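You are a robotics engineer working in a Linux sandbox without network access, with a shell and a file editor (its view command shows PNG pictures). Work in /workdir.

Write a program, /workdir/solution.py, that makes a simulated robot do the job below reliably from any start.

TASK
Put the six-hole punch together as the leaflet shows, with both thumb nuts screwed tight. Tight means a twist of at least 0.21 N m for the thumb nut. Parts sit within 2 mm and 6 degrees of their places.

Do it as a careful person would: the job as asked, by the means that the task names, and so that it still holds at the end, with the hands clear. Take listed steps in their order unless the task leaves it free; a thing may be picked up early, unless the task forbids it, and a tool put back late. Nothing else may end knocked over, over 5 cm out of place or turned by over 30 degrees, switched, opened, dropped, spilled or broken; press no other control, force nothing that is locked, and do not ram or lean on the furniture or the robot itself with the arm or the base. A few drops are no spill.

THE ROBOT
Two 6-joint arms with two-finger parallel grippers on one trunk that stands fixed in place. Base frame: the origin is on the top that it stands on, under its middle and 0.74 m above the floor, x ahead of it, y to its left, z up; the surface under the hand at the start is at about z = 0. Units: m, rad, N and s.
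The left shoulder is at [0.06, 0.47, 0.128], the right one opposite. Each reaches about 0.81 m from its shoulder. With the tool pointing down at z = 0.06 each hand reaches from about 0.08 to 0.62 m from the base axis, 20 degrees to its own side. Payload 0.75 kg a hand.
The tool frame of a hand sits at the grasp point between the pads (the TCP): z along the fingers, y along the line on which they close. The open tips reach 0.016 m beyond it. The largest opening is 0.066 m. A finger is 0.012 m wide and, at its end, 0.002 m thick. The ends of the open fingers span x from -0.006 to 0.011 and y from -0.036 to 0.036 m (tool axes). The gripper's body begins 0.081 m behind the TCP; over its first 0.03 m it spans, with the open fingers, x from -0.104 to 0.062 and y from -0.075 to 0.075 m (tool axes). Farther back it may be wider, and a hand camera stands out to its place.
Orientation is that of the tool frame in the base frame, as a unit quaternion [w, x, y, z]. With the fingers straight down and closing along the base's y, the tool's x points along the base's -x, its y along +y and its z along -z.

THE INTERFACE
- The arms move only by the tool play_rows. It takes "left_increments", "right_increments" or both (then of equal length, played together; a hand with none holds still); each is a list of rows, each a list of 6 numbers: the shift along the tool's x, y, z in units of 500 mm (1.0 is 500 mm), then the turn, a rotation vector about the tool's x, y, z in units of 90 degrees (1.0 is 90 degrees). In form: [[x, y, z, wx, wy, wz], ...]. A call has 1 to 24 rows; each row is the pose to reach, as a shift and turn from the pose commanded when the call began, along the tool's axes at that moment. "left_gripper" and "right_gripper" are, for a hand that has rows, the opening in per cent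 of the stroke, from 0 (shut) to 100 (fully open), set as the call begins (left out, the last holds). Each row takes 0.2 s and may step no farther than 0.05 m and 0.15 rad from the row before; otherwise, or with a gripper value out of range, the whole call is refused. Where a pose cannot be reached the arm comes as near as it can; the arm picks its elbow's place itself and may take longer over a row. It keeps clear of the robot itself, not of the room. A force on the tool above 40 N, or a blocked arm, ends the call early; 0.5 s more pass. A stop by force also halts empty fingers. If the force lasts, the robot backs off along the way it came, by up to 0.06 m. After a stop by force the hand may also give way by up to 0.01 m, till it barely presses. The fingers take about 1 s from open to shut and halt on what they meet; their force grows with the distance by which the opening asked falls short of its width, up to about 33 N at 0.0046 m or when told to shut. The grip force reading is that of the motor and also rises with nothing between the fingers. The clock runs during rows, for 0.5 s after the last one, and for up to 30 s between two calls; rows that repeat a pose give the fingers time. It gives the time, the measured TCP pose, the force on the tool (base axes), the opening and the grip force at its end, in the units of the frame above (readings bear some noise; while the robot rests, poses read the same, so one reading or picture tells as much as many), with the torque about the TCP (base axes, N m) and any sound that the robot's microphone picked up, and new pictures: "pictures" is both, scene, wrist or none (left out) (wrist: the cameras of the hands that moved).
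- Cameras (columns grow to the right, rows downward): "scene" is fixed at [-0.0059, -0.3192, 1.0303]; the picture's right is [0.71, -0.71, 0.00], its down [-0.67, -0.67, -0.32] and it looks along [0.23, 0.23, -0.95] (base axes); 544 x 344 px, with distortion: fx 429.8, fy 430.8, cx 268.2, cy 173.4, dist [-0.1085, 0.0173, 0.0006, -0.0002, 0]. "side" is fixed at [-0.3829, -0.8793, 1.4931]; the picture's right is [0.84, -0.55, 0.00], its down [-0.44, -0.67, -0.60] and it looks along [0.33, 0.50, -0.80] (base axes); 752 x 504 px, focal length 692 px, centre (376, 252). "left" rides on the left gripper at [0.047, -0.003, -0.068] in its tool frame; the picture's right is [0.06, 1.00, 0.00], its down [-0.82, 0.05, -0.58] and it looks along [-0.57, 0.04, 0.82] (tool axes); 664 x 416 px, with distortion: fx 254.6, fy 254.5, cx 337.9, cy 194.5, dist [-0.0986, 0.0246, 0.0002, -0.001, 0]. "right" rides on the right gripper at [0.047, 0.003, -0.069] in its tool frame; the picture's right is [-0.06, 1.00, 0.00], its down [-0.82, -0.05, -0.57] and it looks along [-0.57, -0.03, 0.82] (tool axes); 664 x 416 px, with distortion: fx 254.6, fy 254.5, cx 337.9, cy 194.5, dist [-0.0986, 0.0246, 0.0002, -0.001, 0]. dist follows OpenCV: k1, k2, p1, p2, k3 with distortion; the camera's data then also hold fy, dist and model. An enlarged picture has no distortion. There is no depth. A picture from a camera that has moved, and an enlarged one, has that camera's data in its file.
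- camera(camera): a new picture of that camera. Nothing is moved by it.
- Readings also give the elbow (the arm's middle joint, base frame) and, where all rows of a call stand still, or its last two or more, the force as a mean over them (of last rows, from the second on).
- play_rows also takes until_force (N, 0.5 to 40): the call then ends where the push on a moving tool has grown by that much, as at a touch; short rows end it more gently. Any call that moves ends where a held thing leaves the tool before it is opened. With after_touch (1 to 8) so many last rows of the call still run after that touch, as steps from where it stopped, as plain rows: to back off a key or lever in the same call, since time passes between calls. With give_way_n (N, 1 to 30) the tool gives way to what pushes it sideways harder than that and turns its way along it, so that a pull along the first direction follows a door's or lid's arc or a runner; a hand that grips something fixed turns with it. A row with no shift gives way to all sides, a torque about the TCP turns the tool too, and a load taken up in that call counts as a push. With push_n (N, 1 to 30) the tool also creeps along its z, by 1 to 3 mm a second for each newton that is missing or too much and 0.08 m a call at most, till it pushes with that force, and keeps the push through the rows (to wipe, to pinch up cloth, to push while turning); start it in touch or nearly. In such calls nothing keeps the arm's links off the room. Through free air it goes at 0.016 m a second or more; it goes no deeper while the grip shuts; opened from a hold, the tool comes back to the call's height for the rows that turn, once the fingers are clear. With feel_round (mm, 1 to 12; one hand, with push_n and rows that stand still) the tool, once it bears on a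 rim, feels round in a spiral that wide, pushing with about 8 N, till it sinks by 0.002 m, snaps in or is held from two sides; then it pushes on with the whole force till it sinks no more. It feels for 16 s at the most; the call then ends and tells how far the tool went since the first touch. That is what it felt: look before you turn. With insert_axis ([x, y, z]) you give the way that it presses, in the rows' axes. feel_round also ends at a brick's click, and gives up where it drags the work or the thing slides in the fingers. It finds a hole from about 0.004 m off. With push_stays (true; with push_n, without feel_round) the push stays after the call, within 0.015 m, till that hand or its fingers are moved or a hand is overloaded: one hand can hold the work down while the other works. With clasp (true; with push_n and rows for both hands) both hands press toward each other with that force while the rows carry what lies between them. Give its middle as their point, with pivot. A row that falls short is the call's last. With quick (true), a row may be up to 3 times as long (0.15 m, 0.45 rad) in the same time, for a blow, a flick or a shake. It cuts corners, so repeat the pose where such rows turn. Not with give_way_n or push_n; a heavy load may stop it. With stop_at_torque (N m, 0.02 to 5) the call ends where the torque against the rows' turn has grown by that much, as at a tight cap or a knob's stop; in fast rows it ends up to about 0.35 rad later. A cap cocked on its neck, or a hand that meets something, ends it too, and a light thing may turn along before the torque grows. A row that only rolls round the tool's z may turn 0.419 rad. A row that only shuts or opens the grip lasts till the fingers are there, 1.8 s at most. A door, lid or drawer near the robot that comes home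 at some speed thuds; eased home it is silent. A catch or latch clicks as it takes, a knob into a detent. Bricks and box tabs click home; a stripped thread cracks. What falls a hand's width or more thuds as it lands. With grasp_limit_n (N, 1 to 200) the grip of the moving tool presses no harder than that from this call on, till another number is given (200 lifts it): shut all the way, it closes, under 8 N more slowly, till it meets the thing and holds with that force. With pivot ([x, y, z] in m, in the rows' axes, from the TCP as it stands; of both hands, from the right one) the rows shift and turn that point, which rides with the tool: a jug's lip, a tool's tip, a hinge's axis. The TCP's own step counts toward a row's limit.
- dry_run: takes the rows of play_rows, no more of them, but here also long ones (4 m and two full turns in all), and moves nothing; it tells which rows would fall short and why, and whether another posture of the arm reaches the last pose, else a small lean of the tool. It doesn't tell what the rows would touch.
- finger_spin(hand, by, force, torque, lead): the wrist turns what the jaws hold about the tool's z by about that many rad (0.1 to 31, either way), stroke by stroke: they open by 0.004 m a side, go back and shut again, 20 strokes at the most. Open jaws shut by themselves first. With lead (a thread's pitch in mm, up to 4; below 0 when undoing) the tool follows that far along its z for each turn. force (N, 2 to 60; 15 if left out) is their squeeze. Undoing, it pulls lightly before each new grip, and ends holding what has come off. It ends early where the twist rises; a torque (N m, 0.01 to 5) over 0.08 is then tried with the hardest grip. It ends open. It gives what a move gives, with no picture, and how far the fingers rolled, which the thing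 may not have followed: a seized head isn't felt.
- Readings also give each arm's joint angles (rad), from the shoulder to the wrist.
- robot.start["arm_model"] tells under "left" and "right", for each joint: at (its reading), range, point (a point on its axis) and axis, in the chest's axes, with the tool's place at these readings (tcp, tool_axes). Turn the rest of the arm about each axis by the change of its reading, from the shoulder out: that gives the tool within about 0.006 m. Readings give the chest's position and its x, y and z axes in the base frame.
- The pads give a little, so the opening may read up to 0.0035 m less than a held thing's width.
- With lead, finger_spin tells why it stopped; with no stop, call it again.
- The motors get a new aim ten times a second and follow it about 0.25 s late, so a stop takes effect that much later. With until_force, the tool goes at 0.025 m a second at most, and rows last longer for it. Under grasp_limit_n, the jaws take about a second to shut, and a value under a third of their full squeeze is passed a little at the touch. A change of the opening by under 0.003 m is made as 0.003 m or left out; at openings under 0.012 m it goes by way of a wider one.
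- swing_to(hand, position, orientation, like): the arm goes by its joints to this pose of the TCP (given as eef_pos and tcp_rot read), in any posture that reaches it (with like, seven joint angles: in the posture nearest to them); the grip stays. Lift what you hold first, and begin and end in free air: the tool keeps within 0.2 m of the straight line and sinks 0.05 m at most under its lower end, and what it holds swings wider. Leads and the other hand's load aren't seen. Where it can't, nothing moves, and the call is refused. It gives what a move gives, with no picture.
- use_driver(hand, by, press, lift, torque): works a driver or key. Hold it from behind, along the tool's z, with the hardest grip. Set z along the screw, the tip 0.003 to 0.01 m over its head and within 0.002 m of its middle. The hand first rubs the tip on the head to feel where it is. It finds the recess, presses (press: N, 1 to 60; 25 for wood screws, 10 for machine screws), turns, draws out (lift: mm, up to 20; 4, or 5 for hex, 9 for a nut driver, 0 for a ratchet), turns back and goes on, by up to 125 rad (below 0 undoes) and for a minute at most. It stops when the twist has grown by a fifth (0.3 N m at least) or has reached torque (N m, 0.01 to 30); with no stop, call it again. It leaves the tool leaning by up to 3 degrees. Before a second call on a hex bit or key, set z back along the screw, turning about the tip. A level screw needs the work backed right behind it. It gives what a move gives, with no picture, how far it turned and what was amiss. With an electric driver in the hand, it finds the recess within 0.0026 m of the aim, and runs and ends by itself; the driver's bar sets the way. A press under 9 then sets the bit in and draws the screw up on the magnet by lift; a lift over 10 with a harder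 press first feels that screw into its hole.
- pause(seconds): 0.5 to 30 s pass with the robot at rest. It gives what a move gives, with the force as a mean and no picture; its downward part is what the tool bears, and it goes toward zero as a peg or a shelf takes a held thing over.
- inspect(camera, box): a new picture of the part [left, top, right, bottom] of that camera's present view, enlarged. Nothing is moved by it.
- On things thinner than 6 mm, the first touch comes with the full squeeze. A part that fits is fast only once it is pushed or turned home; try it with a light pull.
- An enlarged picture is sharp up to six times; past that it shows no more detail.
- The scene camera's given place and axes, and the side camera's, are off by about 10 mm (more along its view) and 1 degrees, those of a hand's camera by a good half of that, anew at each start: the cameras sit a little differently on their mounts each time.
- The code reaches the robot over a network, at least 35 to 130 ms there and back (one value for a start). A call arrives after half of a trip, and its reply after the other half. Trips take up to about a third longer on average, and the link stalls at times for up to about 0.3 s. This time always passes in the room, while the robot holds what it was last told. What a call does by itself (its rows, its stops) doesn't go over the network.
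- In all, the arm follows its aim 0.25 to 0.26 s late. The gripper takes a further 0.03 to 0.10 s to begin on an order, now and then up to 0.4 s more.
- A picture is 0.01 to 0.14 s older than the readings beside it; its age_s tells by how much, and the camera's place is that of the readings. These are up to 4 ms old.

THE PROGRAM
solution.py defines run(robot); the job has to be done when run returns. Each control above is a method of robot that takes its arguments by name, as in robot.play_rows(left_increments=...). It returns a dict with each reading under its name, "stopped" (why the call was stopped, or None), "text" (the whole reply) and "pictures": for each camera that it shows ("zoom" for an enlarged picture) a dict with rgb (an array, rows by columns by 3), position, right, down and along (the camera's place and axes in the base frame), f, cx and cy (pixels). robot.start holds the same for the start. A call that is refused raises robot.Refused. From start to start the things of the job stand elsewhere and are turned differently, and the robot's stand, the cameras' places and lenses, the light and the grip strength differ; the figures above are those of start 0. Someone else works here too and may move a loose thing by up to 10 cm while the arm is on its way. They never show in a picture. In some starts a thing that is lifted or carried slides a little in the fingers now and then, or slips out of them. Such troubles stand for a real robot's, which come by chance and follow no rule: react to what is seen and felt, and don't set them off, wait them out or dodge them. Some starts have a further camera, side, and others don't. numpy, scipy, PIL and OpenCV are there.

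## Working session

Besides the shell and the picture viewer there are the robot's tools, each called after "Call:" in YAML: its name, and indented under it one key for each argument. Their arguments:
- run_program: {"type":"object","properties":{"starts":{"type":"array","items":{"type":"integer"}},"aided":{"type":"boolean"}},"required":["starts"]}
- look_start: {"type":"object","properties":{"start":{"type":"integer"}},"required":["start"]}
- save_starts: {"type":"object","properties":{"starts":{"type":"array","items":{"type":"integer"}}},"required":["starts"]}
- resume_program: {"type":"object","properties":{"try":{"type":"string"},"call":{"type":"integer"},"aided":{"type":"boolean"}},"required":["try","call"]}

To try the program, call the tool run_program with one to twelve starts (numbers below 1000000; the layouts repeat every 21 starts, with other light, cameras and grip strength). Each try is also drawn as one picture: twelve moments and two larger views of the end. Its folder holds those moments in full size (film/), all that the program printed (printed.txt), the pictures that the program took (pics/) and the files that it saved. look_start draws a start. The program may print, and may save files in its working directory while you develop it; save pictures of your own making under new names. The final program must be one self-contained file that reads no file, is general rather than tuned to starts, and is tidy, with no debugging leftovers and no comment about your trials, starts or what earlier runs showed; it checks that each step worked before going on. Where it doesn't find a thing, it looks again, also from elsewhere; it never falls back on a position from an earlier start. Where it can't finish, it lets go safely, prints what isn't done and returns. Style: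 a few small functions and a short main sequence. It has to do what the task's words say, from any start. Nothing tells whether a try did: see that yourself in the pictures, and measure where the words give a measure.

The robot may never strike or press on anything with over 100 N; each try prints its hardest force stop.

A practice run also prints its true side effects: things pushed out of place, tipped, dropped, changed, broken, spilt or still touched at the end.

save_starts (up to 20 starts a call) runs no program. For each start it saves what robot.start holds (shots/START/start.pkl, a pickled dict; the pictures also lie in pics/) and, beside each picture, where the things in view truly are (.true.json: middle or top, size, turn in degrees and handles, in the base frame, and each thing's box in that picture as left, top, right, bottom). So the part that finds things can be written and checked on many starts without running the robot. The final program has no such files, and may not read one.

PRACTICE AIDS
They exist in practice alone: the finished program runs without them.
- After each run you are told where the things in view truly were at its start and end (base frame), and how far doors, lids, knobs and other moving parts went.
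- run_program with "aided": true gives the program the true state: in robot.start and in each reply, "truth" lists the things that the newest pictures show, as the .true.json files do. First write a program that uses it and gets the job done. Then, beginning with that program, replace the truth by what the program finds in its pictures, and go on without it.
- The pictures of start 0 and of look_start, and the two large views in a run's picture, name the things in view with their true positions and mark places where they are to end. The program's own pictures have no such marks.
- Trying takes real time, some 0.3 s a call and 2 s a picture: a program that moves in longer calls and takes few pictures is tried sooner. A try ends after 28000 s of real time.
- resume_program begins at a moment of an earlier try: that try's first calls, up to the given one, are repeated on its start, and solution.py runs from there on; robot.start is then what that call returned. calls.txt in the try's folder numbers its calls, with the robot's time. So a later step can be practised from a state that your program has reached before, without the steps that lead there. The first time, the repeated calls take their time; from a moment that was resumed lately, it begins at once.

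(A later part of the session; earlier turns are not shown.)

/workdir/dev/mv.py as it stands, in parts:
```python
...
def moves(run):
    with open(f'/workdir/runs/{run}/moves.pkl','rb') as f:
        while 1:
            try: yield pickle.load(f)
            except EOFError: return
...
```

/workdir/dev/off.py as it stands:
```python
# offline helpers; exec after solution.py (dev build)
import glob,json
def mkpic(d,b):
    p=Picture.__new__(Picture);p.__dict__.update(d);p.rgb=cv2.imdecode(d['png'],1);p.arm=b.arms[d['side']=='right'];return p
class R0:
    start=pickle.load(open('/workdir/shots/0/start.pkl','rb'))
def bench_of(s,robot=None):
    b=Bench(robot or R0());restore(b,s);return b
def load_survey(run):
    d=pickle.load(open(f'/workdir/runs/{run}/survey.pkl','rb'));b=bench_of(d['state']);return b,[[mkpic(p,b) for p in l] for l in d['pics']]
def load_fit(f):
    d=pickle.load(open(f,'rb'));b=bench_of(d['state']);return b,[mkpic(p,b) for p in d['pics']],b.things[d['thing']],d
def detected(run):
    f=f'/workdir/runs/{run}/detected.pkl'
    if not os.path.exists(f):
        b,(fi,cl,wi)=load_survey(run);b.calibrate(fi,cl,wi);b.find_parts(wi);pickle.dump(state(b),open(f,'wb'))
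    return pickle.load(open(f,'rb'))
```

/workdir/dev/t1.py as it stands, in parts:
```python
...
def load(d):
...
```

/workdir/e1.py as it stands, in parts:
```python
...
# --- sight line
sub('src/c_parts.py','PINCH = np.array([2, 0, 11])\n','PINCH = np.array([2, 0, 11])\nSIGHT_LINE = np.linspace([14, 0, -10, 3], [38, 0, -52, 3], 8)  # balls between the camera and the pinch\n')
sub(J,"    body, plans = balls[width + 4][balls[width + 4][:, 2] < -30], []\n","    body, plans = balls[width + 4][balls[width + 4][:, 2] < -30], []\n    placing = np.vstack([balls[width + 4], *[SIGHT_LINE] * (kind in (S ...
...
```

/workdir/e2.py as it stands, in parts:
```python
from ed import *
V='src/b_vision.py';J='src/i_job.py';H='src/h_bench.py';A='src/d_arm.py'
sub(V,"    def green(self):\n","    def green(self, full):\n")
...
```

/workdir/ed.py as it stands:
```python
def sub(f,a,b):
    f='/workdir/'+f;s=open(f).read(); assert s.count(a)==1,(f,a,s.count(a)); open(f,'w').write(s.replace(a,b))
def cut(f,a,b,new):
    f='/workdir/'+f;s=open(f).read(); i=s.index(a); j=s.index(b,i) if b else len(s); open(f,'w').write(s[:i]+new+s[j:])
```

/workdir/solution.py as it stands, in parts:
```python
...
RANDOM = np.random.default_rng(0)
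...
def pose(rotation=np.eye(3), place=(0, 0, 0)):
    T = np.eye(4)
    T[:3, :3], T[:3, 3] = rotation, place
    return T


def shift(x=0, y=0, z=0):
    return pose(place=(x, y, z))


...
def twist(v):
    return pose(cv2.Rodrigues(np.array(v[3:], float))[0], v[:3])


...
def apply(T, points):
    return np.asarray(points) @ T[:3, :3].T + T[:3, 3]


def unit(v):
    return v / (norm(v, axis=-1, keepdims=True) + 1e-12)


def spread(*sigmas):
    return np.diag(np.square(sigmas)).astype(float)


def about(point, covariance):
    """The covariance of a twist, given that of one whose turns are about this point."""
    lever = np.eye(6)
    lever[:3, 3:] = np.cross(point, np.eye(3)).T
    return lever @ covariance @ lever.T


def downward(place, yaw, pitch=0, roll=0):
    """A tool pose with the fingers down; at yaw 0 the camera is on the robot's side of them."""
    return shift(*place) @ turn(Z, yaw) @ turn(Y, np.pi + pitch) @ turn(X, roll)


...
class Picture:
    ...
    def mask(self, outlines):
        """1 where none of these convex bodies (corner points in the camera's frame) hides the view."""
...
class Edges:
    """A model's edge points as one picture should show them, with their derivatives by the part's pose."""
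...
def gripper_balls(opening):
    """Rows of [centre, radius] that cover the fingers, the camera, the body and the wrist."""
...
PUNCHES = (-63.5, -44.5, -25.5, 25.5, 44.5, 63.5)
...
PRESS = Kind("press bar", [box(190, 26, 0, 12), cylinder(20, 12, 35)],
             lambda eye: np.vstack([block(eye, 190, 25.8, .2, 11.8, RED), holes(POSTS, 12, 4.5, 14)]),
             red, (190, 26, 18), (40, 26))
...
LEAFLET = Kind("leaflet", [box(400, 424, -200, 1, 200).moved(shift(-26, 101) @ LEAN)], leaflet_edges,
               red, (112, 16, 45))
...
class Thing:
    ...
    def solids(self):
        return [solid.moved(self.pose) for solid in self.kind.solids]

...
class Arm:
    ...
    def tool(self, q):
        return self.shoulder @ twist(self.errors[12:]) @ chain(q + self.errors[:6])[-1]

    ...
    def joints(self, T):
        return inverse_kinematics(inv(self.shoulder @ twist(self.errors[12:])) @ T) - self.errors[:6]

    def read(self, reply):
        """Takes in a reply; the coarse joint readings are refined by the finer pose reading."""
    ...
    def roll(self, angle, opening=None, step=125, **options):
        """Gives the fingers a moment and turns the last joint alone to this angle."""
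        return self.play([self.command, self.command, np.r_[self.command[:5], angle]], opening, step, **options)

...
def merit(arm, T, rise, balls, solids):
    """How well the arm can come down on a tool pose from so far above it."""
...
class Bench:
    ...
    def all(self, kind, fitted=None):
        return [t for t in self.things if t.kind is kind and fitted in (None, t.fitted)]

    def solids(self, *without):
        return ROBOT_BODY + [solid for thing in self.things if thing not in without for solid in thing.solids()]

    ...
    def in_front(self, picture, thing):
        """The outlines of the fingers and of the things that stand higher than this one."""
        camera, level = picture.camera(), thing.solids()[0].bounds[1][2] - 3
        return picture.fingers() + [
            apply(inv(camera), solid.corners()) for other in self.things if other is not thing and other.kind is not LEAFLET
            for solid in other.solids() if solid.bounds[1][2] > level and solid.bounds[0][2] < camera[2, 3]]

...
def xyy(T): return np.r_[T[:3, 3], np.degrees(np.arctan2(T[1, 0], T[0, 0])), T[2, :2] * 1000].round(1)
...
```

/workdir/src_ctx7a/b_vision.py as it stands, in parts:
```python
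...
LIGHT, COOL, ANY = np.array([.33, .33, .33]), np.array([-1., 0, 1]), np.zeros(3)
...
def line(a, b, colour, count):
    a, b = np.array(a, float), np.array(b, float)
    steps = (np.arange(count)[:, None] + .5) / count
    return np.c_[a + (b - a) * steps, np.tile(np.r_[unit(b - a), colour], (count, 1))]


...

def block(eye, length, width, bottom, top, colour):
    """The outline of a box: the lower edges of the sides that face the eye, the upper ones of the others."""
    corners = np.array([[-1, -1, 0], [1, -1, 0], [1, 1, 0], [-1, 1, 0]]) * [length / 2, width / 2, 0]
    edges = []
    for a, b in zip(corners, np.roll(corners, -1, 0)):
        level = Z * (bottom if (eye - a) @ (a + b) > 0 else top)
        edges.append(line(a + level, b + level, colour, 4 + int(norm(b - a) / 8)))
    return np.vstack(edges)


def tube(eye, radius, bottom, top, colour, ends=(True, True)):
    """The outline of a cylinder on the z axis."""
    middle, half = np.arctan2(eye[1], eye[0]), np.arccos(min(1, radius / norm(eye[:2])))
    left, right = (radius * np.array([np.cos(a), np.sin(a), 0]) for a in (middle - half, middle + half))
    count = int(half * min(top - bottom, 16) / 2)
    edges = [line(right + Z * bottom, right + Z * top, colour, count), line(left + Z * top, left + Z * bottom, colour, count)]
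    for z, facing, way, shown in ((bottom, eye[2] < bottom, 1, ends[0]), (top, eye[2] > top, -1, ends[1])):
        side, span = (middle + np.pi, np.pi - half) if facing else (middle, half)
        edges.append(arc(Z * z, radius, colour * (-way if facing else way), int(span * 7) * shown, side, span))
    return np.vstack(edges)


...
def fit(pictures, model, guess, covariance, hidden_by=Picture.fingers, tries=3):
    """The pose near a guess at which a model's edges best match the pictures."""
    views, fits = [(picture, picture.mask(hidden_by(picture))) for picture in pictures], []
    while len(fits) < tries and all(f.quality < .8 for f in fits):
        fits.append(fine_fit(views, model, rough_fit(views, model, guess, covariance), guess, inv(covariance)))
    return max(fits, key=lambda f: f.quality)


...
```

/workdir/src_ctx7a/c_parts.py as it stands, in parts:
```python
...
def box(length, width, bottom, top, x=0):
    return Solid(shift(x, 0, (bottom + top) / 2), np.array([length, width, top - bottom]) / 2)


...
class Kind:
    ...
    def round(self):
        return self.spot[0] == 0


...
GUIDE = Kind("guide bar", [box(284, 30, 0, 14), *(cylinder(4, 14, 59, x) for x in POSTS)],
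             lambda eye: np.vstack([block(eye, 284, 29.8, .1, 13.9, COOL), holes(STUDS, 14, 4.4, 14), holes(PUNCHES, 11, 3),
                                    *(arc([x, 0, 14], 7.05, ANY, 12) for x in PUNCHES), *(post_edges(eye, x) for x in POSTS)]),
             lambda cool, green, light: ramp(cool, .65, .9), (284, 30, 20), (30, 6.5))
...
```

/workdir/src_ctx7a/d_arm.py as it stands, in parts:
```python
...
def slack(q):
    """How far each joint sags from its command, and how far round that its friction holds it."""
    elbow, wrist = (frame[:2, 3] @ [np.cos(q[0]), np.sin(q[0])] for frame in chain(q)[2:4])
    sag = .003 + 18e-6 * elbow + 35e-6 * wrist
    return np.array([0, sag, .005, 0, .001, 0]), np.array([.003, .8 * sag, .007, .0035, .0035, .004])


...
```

View /workdir/v/a.png

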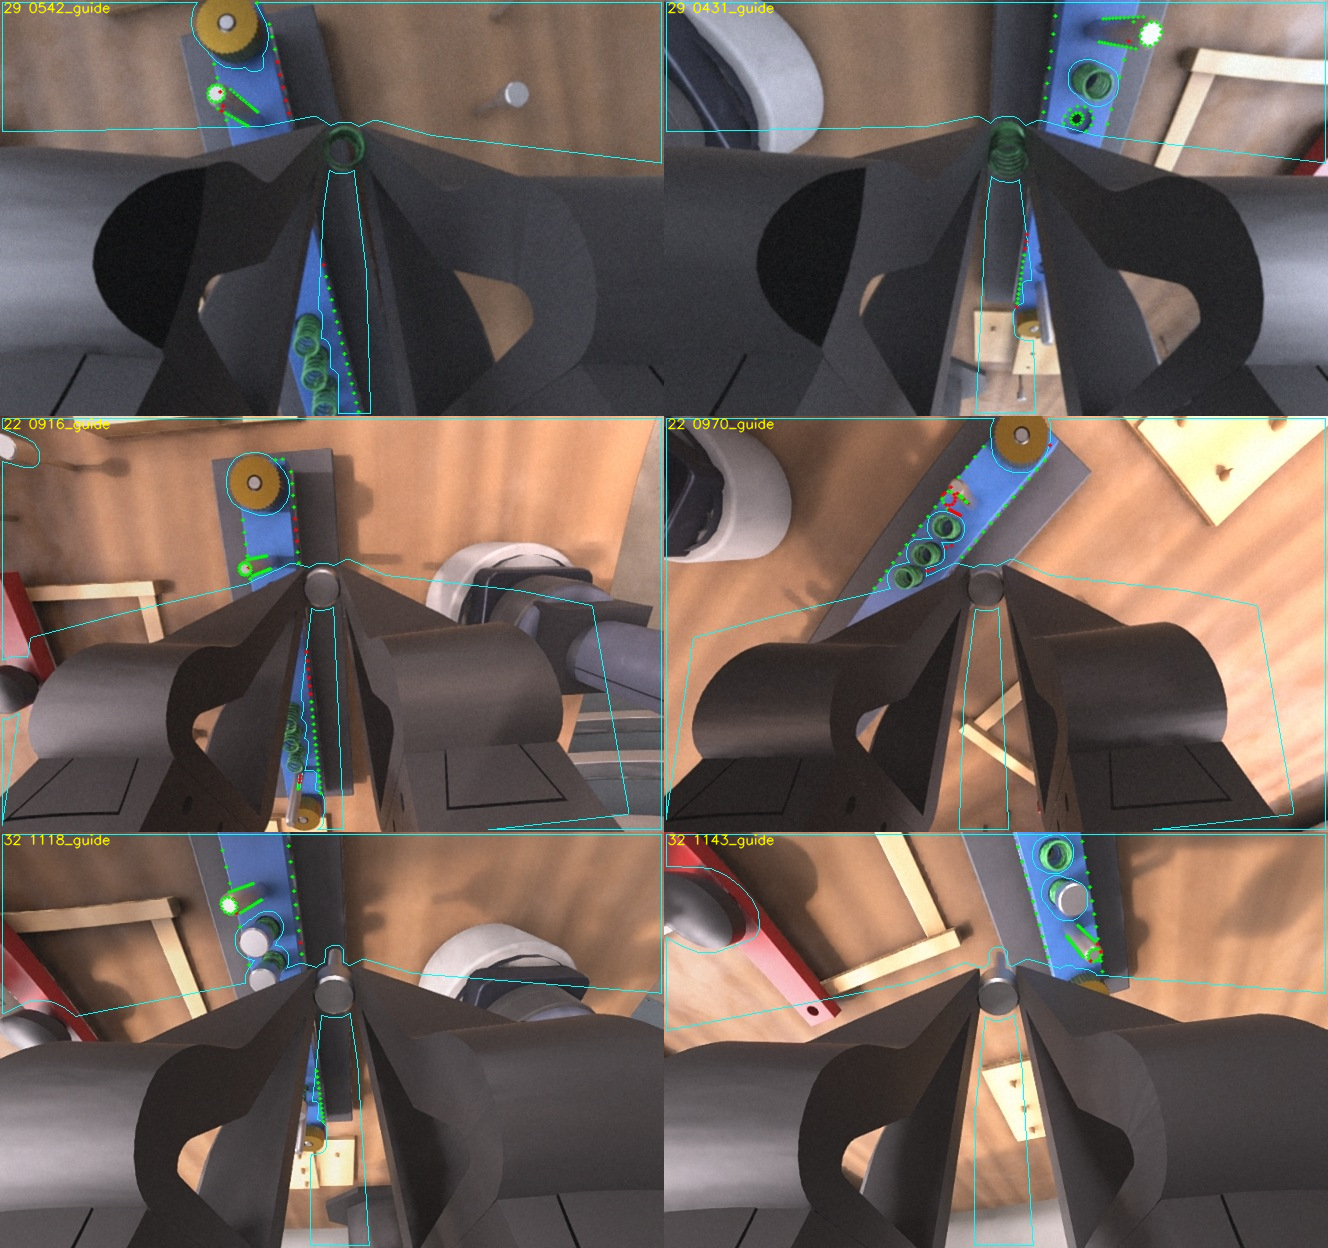

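```bash
cd /workdir
cat > /tmp/e.py <<'E'
from ed import *
cut('src/b_vision.py','def block(','def tube(','''def block(eye, length, width, bottom, top, colour, shaded=False):
    """The outline of a box. A shaded side may be as dark as the ground under it, so its upper edge
    counts too; neither edge does where the two look so close that they could be mixed up."""
    corners = np.array([[-1, -1, 0], [1, -1, 0], [1, 1, 0], [-1, 1, 0]]) * [length / 2, width / 2, 0]
    edges = [np.zeros((0, 9))]
    for a, b in zip(corners, np.roll(corners, -1, 0)):
        beyond, count = (eye - a) @ unit(a + b), 4 + int(norm(b - a) / 8)
        side = shaded * (top - bottom) * beyond / np.hypot(beyond, eye[2] - top)
        if not .4 < side < 3:
            level = Z * (bottom if beyond > 0 else top)
            edges.append(line(a + level, b + level, colour, count))
        if side > 3:
            edges.append(line(a + Z * top, b + Z * top, LIGHT + colour / 2, count // 2))
    return np.vstack(edges)


''')
sub('src/c_parts.py','block(eye, 284, 29.8, .1, 13.9, COOL)','block(eye, 284, 29.8, .1, 13.9, COOL, True)')
E
cat ed.py; PYTHONPATH=. python3 /tmp/e.py; python3 build.py
cat > dev/s17.py <<'E'
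# refit mounted guide pictures: old vs new, seat offsets against the run's median
exec(open('/workdir/solution.py').read());exec(open('/workdir/dev/off.py').read())
os.chdir('/workdir/v')
for run in sys.argv[1:]:
    R=[]
    for f in sorted(glob.glob(f'/workdir/runs/{run}/fits/*_guide.pkl')):
        b,(p,),t,d=load_fit(f)
        if not t.fitted: continue
        n=fit([p],GUIDE.edges,t.pose,d['cov'],lambda _:b.in_front(p,t))
        x=np.clip(apply(inv(t.pose),p.arm.tool(p.q)[:3,3])[0],-63,63)
        R.append((f[-14:-10],p.arm.side[0],x,d['pose'],n.pose,d['quality'],n.quality))
    print(run)
    ref=R[0][3]
    for c,s,x,o,n,qo,qn in R: print(c,s,'%4d'%x,(apply(inv(ref)@o,X*x)-X*x).round(1),(apply(inv(ref)@n,X*x)-X*x).round(1),'%.2f %.2f'%(qo,qn))
E
export OMP_NUM_THREADS=1; python3 dev/s17.py 015_start29 015_start31 015_start32
```

```text
def sub(f,a,b):
    f='/workdir/'+f;s=open(f).read(); assert s.count(a)==1,(f,a,s.count(a)); open(f,'w').write(s.replace(a,b))
def cut(f,a,b,new):
    f='/workdir/'+f;s=open(f).read(); i=s.index(a); j=s.index(b,i) if b else len(s); open(f,'w').write(s[:i]+new+s[j:])
015_start29
0409 l   26 [ 0. -0.  0.] [-0.  0.  0.] 0.82 0.86
0431 l   44 [-0.2  0.2  0.2] [-0.2  0.4  0. ] 0.85 0.87
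0459 l   50 [-0.2  0.4  0.3] [-0.2  0.3  0.2] 0.86 0.86
0480 l  -27 [-0.3  0.6 -0.2] [-0.3  0.6 -0. ] 0.90 0.89
0511 l  -39 [-0.2  0.4 -0. ] [-0.1  0.5  0.3] 0.71 0.83
0542 l  -49 [-0.5 -0.2 -0.8] [-0.3  0.3 -0.7] 0.76 0.77
015_start31
0407 l  -28 [ 0. -0. -0.] [-0.  0.  0.] 0.92 0.91
0426 l  -42 [ 0.  -0.2  0.3] [-0.  -0.1  0.4] 0.89 0.88
0446 l  -25 [0.2 0.1 0.1] [ 0.1 -0.1  0.2] 0.79 0.83
0469 l   63 [-0.  -0.3  0.9] [ 0.  -0.2  0.8] 0.87 0.88
0493 l   63 [-0.3 -0.3  1.1] [-0.3 -0.2  0.8] 0.88 0.88
0519 l   47 [ 0.4  0.3 -0.5] [ 0.1 -0.5  0. ] 0.75 0.81
0535 l  -11 [-0.4 -0.6  0.3] [-0.3 -0.6  0.2] 0.59 0.84
0558 r   60 [-0.   0.3  0.2] [-0.1 -0.1  0.3] 0.58 0.83
0581 r   63 [-0.1 -0.4  0.7] [-0.1 -0.4  0.6] 0.65 0.81
0599 r   24 [ 0.1 -0.5  0.6] [ 0.2 -0.4  0.2] 0.63 0.80
0628 l  -55 [ 0.1 -0.1  0.3] [ 0.  -0.3 -0.1] 0.80 0.76
0649 r  -39 [-0.  -0.6  0.4] [-0.2 -0.7  0.1] 0.83 0.79
0671 r   11 [-0.1 -0.2  0.5] [-0.1 -0.2  0.5] 0.66 0.76
0704 l  -28 [-0.1 -0.1  0.4] [-0.1 -0.1  0.4] 0.82 0.82
015_start32
0823 l  -26 [0. 0. 0.] [-0.   0.  -0.1] 0.89 0.88
0844 l  -63 [ 0.1  0.4 -0. ] [ 0.1 -0.1  0.1] 0.82 0.80
0858 l  -63 [-0.3  0.3 -0.2] [-0.3  0.   0. ] 0.81 0.82
0883 l    5 [-0.1 -0.1 -0. ] [-0.1 -0.   0.2] 0.86 0.84
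0912 l   29 [-0.  -0.3 -0.3] [-0.  -0.3 -0.2] 0.90 0.89
0938 l   63 [ 0.2  0.  -0.4] [ 0.3  0.  -0.4] 0.83 0.82
0966 l   57 [-0.  -0.1 -0.2] [-0.  -0.2 -0.4] 0.85 0.82
0992 r  -63 [-0.7  0.4 -0.2] [-0.6  0.4 -0.2] 0.80 0.77
1017 r   59 [-0.7  0.4  0.2] [-0.7  0.4  0.2] 0.73 0.85
1041 r   63 [-0.6  0.9 -0.4] [-0.5  0.2  0.2] 0.76 0.77
1118 r   53 [-0.3  0.5 -0.1] [-0.3  0.2 -0.1] 0.84 0.82
1143 r  -63 [-0.6 -0.   0.7] [-1.  -0.5 -0.1] 0.81 0.79
1165 r    3 [-0.6  0.8 -0.6] [-0.6  0.4 -0. ] 0.54 0.38
1198 l  -27 [ 0.2 -0.2  0. ] [ 0.2 -0.2  0. ] 0.79 0.79
```

```bash
cd /workdir; cat > dev/s18.py <<'E'
# viewpoint candidates: doubt old vs random
exec(open('/workdir/solution.py').read());exec(open('/workdir/dev/off.py').read())
os.chdir('/workdir/v');ims=[]
for f in sys.argv[1:]:
    b,(p,),g,d=load_fit('/workdir/runs/'+f+'_guide.pkl');arm=p.arm;T0=arm.tool(p.q)
    part=min((t for t in b.things if not t.fitted and t.kind.grip),key=lambda t:norm(t.middle-T0[:3,3]));held=inv(T0)@part.pose
    rel=inv(g.pose)@part.pose
    x=min([x for x in PUNCHES if all(abs(apply(inv(g.pose),t.middle)[0]-x)>5 for t in b.all(part.kind,True))] if part.kind.round else [0],key=lambda x:min(abs(rel[0,3]-x-a) for a in (0,30,-30)))
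    clear=59 if part.kind is PRESS else 31
    over=g.pose@shift(x-rel[0,3],-rel[1,3],clear+12-rel[2,3])@inv(g.pose)@T0
    pic=copy(arm.lens);pts=apply(inv(T0),part.corners());balls=np.vstack([gripper_balls(p.opening),np.c_[pts,0*pts[:,0]]]);solids=b.solids(part)
    def doubt(T):
        if merit(arm,T,0,balls,solids)<0: return np.inf
        pic.q,pic.opening,part.pose=arm.joints(T),p.opening,T@held
        s=Edges(pic,GUIDE.edges,g.pose,pic.mask(b.in_front(pic,g))).slope
        return np.trace(about(-X*x,inv(s.T@s+inv(spread(2,2,1,.003,.003,.01))))[:2,:2])
    t=time.time();M=RANDOM.uniform(-1,1,(80,6))*[45,45,20,.2,.2,1.6 if part.kind.round else .5]+[0,0,20,0,0,0]
    Ts=[shift(*m[:3])@over@twist([0,0,0,*m[3:]]) for m in M];D=np.array([doubt(T) for T in Ts]);k=np.argsort(D)
    print(f,part.kind.name,x,'old %.3f'%doubt(T0),'new',D[k[[0,1,5,20]]].round(3),M[k[0]].round(1),np.isfinite(D).sum(),'%.1fs'%(time.time()-t))
    doubt(Ts[k[0]]);pic.rgb=np.full_like(p.rgb,60);im=pic.rgb.copy();free=pic.mask(b.in_front(pic,g));im[free==0]=0
    for uv in Edges(pic,GUIDE.edges,g.pose,free).uv: cv2.circle(im,tuple(uv.astype(int)),2,(0,255,0),-1)
    ims.append(cv2.resize(im,None,fx=.5,fy=.5))
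ims+=[ims[0]*0]*(-len(ims)%4);cv2.imwrite('a.png',np.vstack([np.hstack(ims[i:i+4]) for i in range(0,len(ims),4)]))
E
export OMP_NUM_THREADS=1; python3 dev/s18.py 015_start29/fits/{0542,0431} 015_start22/fits/{0916,0970,1103} 015_start32/fits/{1118,1143,1165}
```

```text
015_start29/fits/0542 spring -25.5 old 0.441 new [0.01 0.02 0.04 0.09] [27.2 38.1 10.6  0.  -0.   1.4] 50 0.6s
015_start29/fits/0431 spring 44.5 old 0.056 new [0.01 0.01 0.01 0.02] [23.  -5.8 39.3 -0.   0.1 -1.6] 75 0.7s
015_start22/fits/0916 pin 44.5 old 0.205 new [0.03 0.03 0.06 0.1 ] [14.3  2.8 16.7 -0.1 -0.2  1.5] 53 0.6s
015_start22/fits/0970 pin -63.5 old 0.084 new [0.04 0.05 0.08 0.21] [32.4 19.2  6.  -0.2 -0.1 -0.3] 41 0.5s
015_start22/fits/1103 press bar 0 old 0.105 new [0.09 0.1  0.15 0.61] [-40.7  -7.7  27.3   0.2   0.2  -0.1] 78 0.9s
015_start32/fits/1118 pin 25.5 old 0.316 new [0.02 0.02 0.06 0.1 ] [ 2.1 19.  20.7 -0.1 -0.2 -1.5] 72 0.9s
015_start32/fits/1143 pin -44.5 old 0.292 new [0.04 0.04 0.11 0.26] [-26.8 -41.5  22.5   0.1  -0.1   1.4] 65 0.8s
015_start32/fits/1165 pin -25.5 old 4.262 new [0.02 0.02 0.05 0.21] [  3.  -35.3  17.4   0.2  -0.2   1.5] 67 0.9s
```

View /workdir/v/a.png

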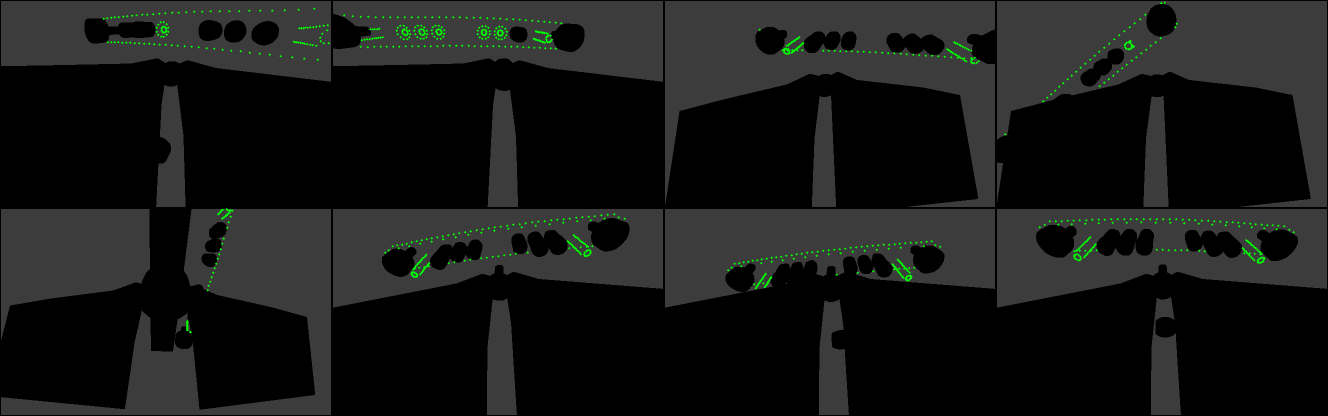

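```bash
cd /workdir; cat > dev/s19.py <<'E'
# side view feasibility
exec(open('/workdir/solution.py').read());exec(open('/workdir/dev/off.py').read())
os.chdir('/workdir/v')
for run in sys.argv[1:]:
    S=sorted(glob.glob(f'{run}/state_*.pkl'))
    if not S: continue
    b=bench_of(pickle.load(open(S[-1],'rb')));g=b.things[0].pose
    balls,solids=gripper_balls(66)+[0,0,0,25],b.solids();place=apply(g,Z*58);yaw0=np.arctan2(g[1,0],g[0,0]);out=[]
    for arm in b.arms:
      for side in (-1,1):
        M=[merit(arm,downward(place,yaw0%np.pi+side*np.pi/2+y,p)@shift(84,0,-125),0,balls,solids) for y,p in RANDOM.uniform((-.5,-.45),(.5,-.25),(30,2))]
        out.append('%s%+d %2d %5.1f'%(arm.side[0],side,np.sum(np.array(M)>-3),max(M)))
    print(run[-11:],xyy(g)[[0,1,3]],out,xyy(b.all(LEAFLET)[0].pose)[[0,1,3]] if b.all(LEAFLET) else None)
E
export OMP_NUM_THREADS=1; python3 dev/s19.py /workdir/runs/015* /workdir/runs/014_start{4,6,7,13}  /workdir/runs/013_start{0,2,5,16}
```

```text
015_start22 [162.9  36.5  91.1] ['l-1  0 -73.5', 'l+1 26   1.8', 'r-1  0 -189.9', 'r+1 10   1.3'] [ 467.6 -329.3   -0.6]
015_start24 [127.6 -13.6  85.2] ['l-1  0 -188.5', 'l+1 17   1.4', 'r-1  0 -183.9', 'r+1 27   1.7'] [ 410.7 -302.    -2.7]
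015_start25 [131.9  62.2  82.4] ['l-1  2   2.3', 'l+1 29   1.8', 'r-1  0 -187.7', 'r+1  8   1.2'] [ 467.4 -316.7   -1.1]
015_start29 [202.1 -48.5 -89.3] ['l-1  0 -107.4', 'l+1  7   1.1', 'r-1  3   2.0', 'r+1 18   1.5'] [ 472.6 -396.8    0.6]
015_start30 [199.3 -37.  -91.2] ['l-1  0 -117.0', 'l+1  8   1.1', 'r-1  1  -2.1', 'r+1 18   1.6'] [ 475.  -317.     1.9]
015_start31 [208.   66.6 -90. ] ['l-1  6   2.3', 'l+1 25   1.6', 'r-1  0 -122.8', 'r+1  2   0.1'] [ 465.5 -278.7   -1. ]
015_start32 [153.   -4.4  89.5] ['l-1  0 -187.4', 'l+1 16   1.6', 'r-1  0 -186.3', 'r+1 21   1.5'] [ 414.1 -319.2   -0.2]
015_start33 [209.4  46.7  89. ] ['l-1  3   2.2', 'l+1 15   1.6', 'r-1  0 -149.9', 'r+1  8   0.7'] [ 485.  -330.     1.2]
015_start36 [205.2 -41.6  89.8] ['l-1  0 -149.9', 'l+1  8   1.1', 'r-1  0 -27.0', 'r+1 21   1.6'] [ 467.9 -415.4   -1.2]
015_start38 [198.3 -42.4  91.4] ['l-1  0 -143.5', 'l+1  5   1.2', 'r-1  2   2.2', 'r+1 18   1.5'] [ 468.2 -403.1   -2.5]
015_start40 [210.3 -56.1 -90.8] ['l-1  0 -114.7', 'l+1  6   0.6', 'r-1  4   2.2', 'r+1 24   1.6'] [ 462.5 -438.1   -2. ]
015_start56 [210.4 -15.6 -89.2] ['l-1  0 -153.1', 'l+1  7   1.2', 'r-1  0 -30.0', 'r+1  6   1.4'] [ 482.3 -295.8   -1. ]
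/014_start4 [132.4  61.5  82.5] ['l-1  0  -6.5', 'l+1 29   1.9', 'r-1  0 -187.8', 'r+1 15   1.3'] [ 465.4 -315.6   -0.5]
/014_start6 [203.5 -42.2 -90.1] ['l-1  0 -180.7', 'l+1  3   0.6', 'r-1  2   2.1', 'r+1 21   1.6'] [ 469.9 -404.1   -1.4]
/014_start7 [188.5  65.2 -83.9] ['l-1  3   2.2', 'l+1 29   1.9', 'r-1  0 -156.3', 'r+1  1  -0.4'] [ 479.3 -294.2    0.3]
014_start13 [156.   59.6 -75.8] ['l-1  0 -114.5', 'l+1 30   2.0', 'r-1  0 -165.3', 'r+1  2  -0.1'] [ 474.6 -267.2    1.3]
/013_start0 [150.9  30.8  83.8] ['l-1  0 -57.8', 'l+1 25   1.6', 'r-1  0 -191.0', 'r+1 19   1.4'] [ 479.7 -296.5    2.4]
/013_start2 [187.5   9.8 -91.8] ['l-1  0 -116.5', 'l+1 17   1.4', 'r-1  0 -130.4', 'r+1  7   1.3'] [ 466.2 -350.9    0.3]
/013_start5 [169.8  67.5  83.9] ['l-1  7   2.3', 'l+1 26   1.8', 'r-1  0 -189.4', 'r+1  6   1.1'] [ 471.5 -225.7    0.1]
013_start16 [183.2 -45.   87.8] ['l-1  0 -168.8', 'l+1  6   1.1', 'r-1  0  -7.7', 'r+1 22   1.7'] [ 457.4 -381.3    1. ]
```

```bash
cd /workdir; grep -h merit runs/015_*/log.txt | awk '{print int($3)}' | sort -n | uniq -c | tr '\n' ' '; echo; for r in 30 31 32; do grep -B7 -E "settle 7" runs/015_start$r/log.txt | sed -E 's/ +/ /g;s/\[ /[/g;s/ \]/]/g' | head -27; done
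```

```text
      1 -17       1 -14       2 -3       7 -2       9 -1      29 0      23 1      34 2      30 3      35 4      28 5      13 6       4 7       4 8       1 9 
 175 err [3.64 4.24 0. 1.86 -0.48 -1.69]
 176 err [1.05 0.61 0. 1.18 -0.12 0.01]
 177 err [0.82 0.17 0. 1.14 -0.1 0.02]
 178 err [-0.18 0.39 0. 1.13 -0.06 -0.49]
 179 err [0.05 0.6 0. 1.15 -0.08 -0.51]
 180 err [-0.2 0.57 0. 1.13 -0.06 -0.48]
 181 err [-0.01 1.03 0. 1.2 -0.05 -0.33]
 182 settle 7 [0.1 0.37 -0.04] [-6. -0. -0.]
--
 298 err [-2.14 1.22 -1.21 0.55 0.22 -0.04]
 299 err [-1.61 1.18 -0.83 0.47 0.1 -0.2]
 300 err [-2.17 -0.31 -0.23 0.34 0.3 -0.11]
 301 err [-2.09 0.43 -0.15 0.46 0.43 -0.2]
 302 err [-1.8 0.84 -0.01 0.59 0.42 0.23]
 303 err [0.2 1.46 -0.07 0.6 0.32 0.63]
 304 err [-1.38 0.66 0.49 0.42 0.62 0.31]
 305 settle 7 [0.92 -1.38 -0.6] [-12. -8. -7.]
--
 310 err [-1.7 -1.63 0. -0.37 0.03 0.03]
 311 err [0.16 1.83 0. -0.18 0.05 0.01]
 312 err [-1.29 1.28 0. -0.15 0.1 0.02]
 313 err [-1.81 0.92 0. -0.18 0.1 0.02]
 314 err [-1.55 0.47 0. -0.18 0.09 0.03]
 315 err [1.04 0.75 0. -0.21 0.09 0.01]
 316 err [-1.78 0.66 0. -0.2 0.1 0.01]
 317 settle 7 [0.79 -0.3 0.1] [4. -3. -1.]
--
 706 err [2.22 -1.37 0. -1.53 -0.59 -0.33]
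 707 err [1.01 -1.13 0. -1.62 -0.34 -0.15]
 708 err [0.76 -0.89 0. -1.59 -0.33 -0.17]
 709 err [0.76 -0.64 0. -1.57 -0.32 -0.16]
 710 err [0.76 -0.64 0. -1.57 -0.32 -0.16]
 711 err [0.31 0.16 0. -1.43 -0.33 -0.28]
 712 err [-0.08 0.53 0. -1.3 -0.18 -0.16]
 713 settle 7 [-0.4 0.39 -0.07] [10. 2. 0.]
 630 err [-0.14 1.78 1.72 0.17 0.16 -0.08]
 631 err [-0.47 -0.74 1.11 -0.41 0.14 -0.08]
 632 err [-1.4 0.56 0.82 -0.12 0.14 -0.08]
 633 err [-1.18 -0.74 -0.16 -0.59 0.24 -0.13]
 634 err [-1.18 -0.5 -0.07 -0.56 0.24 -0.13]
 635 err [-1.17 -0.27 -0.07 -0.57 0.24 -0.23]
 636 err [-1.46 0.23 -0.06 -0.5 0.36 -0.3]
 637 settle 7 [0.41 0.06 0.12] [4. -4. 17.]
--
 675 err [-4.69 -2.61 0. -0.56 0.19 -0.01]
 676 err [-4.96 -2.13 0. -0.49 0.25 0.06]
 677 err [-3.54 -1.23 0. -0.39 0.28 0.14]
 678 err [-4.76 0.2 0. -0.18 0.47 0.23]
 679 err [-4.18 -1.24 0. -0.28 0.65 0.31]
 680 err [-3.15 -0.06 0. -0.15 0.72 0.44]
 681 err [-3.15 -0.31 0. -0.1 0.74 0.49]
 682 settle 7 [0.72 -0.18 -0.07] [-2. -17. -29.]
--
 695 err [-2.42 1.33 -0.03 -0. 0.5 -0.03]
 696 err [-2.65 1.77 -0.25 0.07 0.89 -0.06]
 697 err [-2.35 -1.23 0.46 -0.21 0.8 -0.07]
 698 err [-1.41 1.49 0.08 0.31 0.87 -0.11]
 699 err [-2.45 -1.26 1.18 0.12 1.15 -0.08]
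 700 err [-1.93 -0.97 0.66 0.34 1.19 -0.12]
 701 err [0.04 0.03 0.38 0.28 1.36 -0.08]
 702 settle 7 [0.2 0.46 -0.42] [0. -13. 8.]
--
```

```bash
cd /workdir; cat dev/mv.py dev/det.py dev/s14.py
```

```text
# mv.py run from to : commanded vs reached
exec(open('/workdir/solution.py').read());exec(open('/workdir/dev/off.py').read())
def moves(run):
    with open(f'/workdir/runs/{run}/moves.pkl','rb') as f:
        while 1:
            try: yield pickle.load(f)
            except EOFError: return
if __name__=='__main__':
  for c,side,q0,c0,path,q,op,t in moves(sys.argv[1]):
    if int(sys.argv[2])<=c<=int(sys.argv[3]):
        S=shift(60,470*(1 if side=='left' else -1),128);T=S@chain(q)[-1]
        print(c,side[0],len(path),'cmd',path[-1],'q-c',((q-path[-1]-slack(q)[0])*1000).round(),'tcp',T[:3,3].round(1),'cmdz %.1f'%(S@chain(path[-1])[-1])[2,3],op)
# det.py run... : detection vs truth (recalibrates unless cal2.pkl is cached)
exec(open('/workdir/solution.py').read());exec(open('/workdir/dev/off.py').read())
os.chdir('/workdir/v');note=lambda *a:0
def truth(st):
    T=[]
    for f in glob.glob(f'/workdir/shots/{st%21}/pics/*.true.json'):
        for t in json.load(open(f))['things']:
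            if not any(t['name']==o['name'] and t['centre']==o['centre'] for o in T): T.append(t)
    return T
Q={}
_id=identify
def identify(P,k,T):
    f=_id(P,k,T);Q[f.pose.tobytes()]=f.quality;ALL.append((k.name,f));return f
def calibrated(r):
    b,(fi,cl,wi)=load_survey(r);f=f'/workdir/runs/{r}/cal2.pkl'
    if os.path.exists(f) and not os.environ.get('RE'): restore(b,pickle.load(open(f,'rb')))
    else: Bench.calibrate(b,fi,cl,wi);pickle.dump(state(b),open(f,'wb'))
    return b,fi,cl,wi
_il=identify_lying
def identify_lying(P,k,T):
    f=_il(P,k,T);Q[f.pose.tobytes()]=f.quality;ALL.append((k.name,f));return f
Bench.close_views=lambda b,p:[]
ALL=[]
if __name__=='__main__':
  for r in sys.argv[1:]:
    os.makedirs('/workdir/v/det_'+r,exist_ok=True);os.chdir('/workdir/v/det_'+r)
    t0=time.time();b,fi,cl,wi=calibrated(r);ALL=[];t1=time.time();b.find_parts(wi);pickle.dump(state(b),open(f'/workdir/runs/{r}/detected.pkl','wb'))
    TR=truth(int(r.split('start')[1]));print('==',r,'%.0fs %.0fs'%(t1-t0,time.time()-t1))
    for k in (COLLAR,NUT,SPRING,PIN):
        tr=[np.array(t['centre'])*1000 for t in TR if k.name in t['name']];out=[]
        for t in b.all(k):
            c=apply(t.pose,Z*t.kind.solids[0].bounds[1][2]/2);e=min([c-x for x in tr],key=norm,default=np.full(3,99))
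            out.append('%.2f%s%s'%(Q[t.pose.tobytes()],'' if t.upright else 'L',str(e.round().astype(int)).replace(' ',',').replace(',,',',') if norm(e)<15 else '@%d,%d,%d'%tuple(t.pose[:3,3])))
        miss=[x for x in tr if all(norm(x[:2]-apply(t.pose,Z*t.kind.solids[0].bounds[1][2]/2)[:2])>10 for t in b.all(k))]
        rej=[f.quality for n,f in ALL if n==k.name and all(norm(Thing(k,f.pose).middle-t.middle)>11 for t in b.things)]
        print(' ',k.name[-6:],*out,'MISS %s'%miss if miss else '','rej %.2f'%max(rej) if rej else '')
import sys,glob,re
for d in sorted(glob.glob('/workdir/runs/%s_start*'%sys.argv[1])):
    out={}; cur=None
    for l in open(d+'/log.txt'):
        if 'PLAN' in l or 'TIGHTEN' in l:
            w=l.split(); cur=None
            if 'PLAN' in l and 'None' not in l:
                cur=out.setdefault(w[2],[]); cur.append(('L' if 'left' in l else 'R')+re.search(r'pitch (-?\d)',l).group(1)+':')
        elif cur and '  at [' in l: cur[-1]+='.'
        elif cur and 'settle' in l: cur[-1]+=l.split()[2]
        elif cur and 'SETBACK' in l: cur[-1]+='X'
    print(d.split('_')[-1][5:],' | '.join(' '.join(v) for k,v in out.items() if k in (sys.argv[2:] or out)))
```

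```bash
cd /workdir; cat > dev/s20.py <<'E'
exec(open('/workdir/dev/mv.py').read().split("if __name__")[0])
R=[]
for d in glob.glob('/workdir/runs/015_*'):
    run=d.split('/')[-1];errs={int(l.split()[0])+1 for l in open(d+'/log.txt') if ' err ' in l};sett={int(l.split()[0]) for l in open(d+'/log.txt') if ' settle ' in l}
    for c,side,q0,c0,path,q,op,t in moves(run):
        if c in errs and len(path)<=5: R.append((path[-1]+slack(path[-1])[0]-q0,q-q0))
R=np.array(R)*1000;print(len(R))
for j in range(6):
    w,a=R[:,0,j],R[:,1,j]*np.sign(R[:,0,j]);w=abs(w);o=[]
    for lo,hi in ((0,.1),(.1,.3),(.3,.6),(.6,1),(1,2),(2,4),(4,8)):
        m=(w>=lo)&(w<hi)
        o.append('%4d %5.2f %4.2f'%(m.sum(),np.mean(a[m]-w[m]),np.std(a[m]-w[m])) if m.sum()>3 else ' '*15)
    print(j,' | '.join(o))
E
python3 dev/s20.py
```

```text
1482
0  122  0.02 0.63 |  228 -0.06 0.82 |  306 -0.14 0.91 |  322 -0.17 1.15 |  377 -0.40 1.34 |  114 -1.02 1.53 |   12 -3.47 1.28
1   37 -0.03 0.43 |  755 -0.09 0.45 |  103 -0.23 0.80 |  130 -0.47 0.73 |  220 -0.90 1.12 |  195 -1.69 1.81 |   41 -4.24 2.37
2   54 -0.15 1.34 |   99 -0.26 1.32 |  214 -0.18 1.94 |  255 -0.02 2.70 |  519 -0.15 2.30 |  289 -0.28 3.03 |   51 -2.30 3.21
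3  171 -0.13 1.42 |  316 -0.19 1.40 |  365 -0.46 1.44 |  264 -0.65 1.68 |  261 -1.30 1.84 |   96 -2.02 2.31 |    9 -3.15 2.94
4   62  0.12 1.84 |  128 -0.27 1.75 |  194 -0.19 2.03 |  272 -0.62 2.46 |  481 -0.37 2.54 |  304 -0.24 3.10 |   41 -1.20 3.06
5  803  0.01 2.01 |  262 -0.39 2.29 |  127 -0.46 2.18 |   58 -0.74 3.03 |   71 -1.45 2.18 |   60 -1.82 2.84 |   24 -4.03 2.70
```

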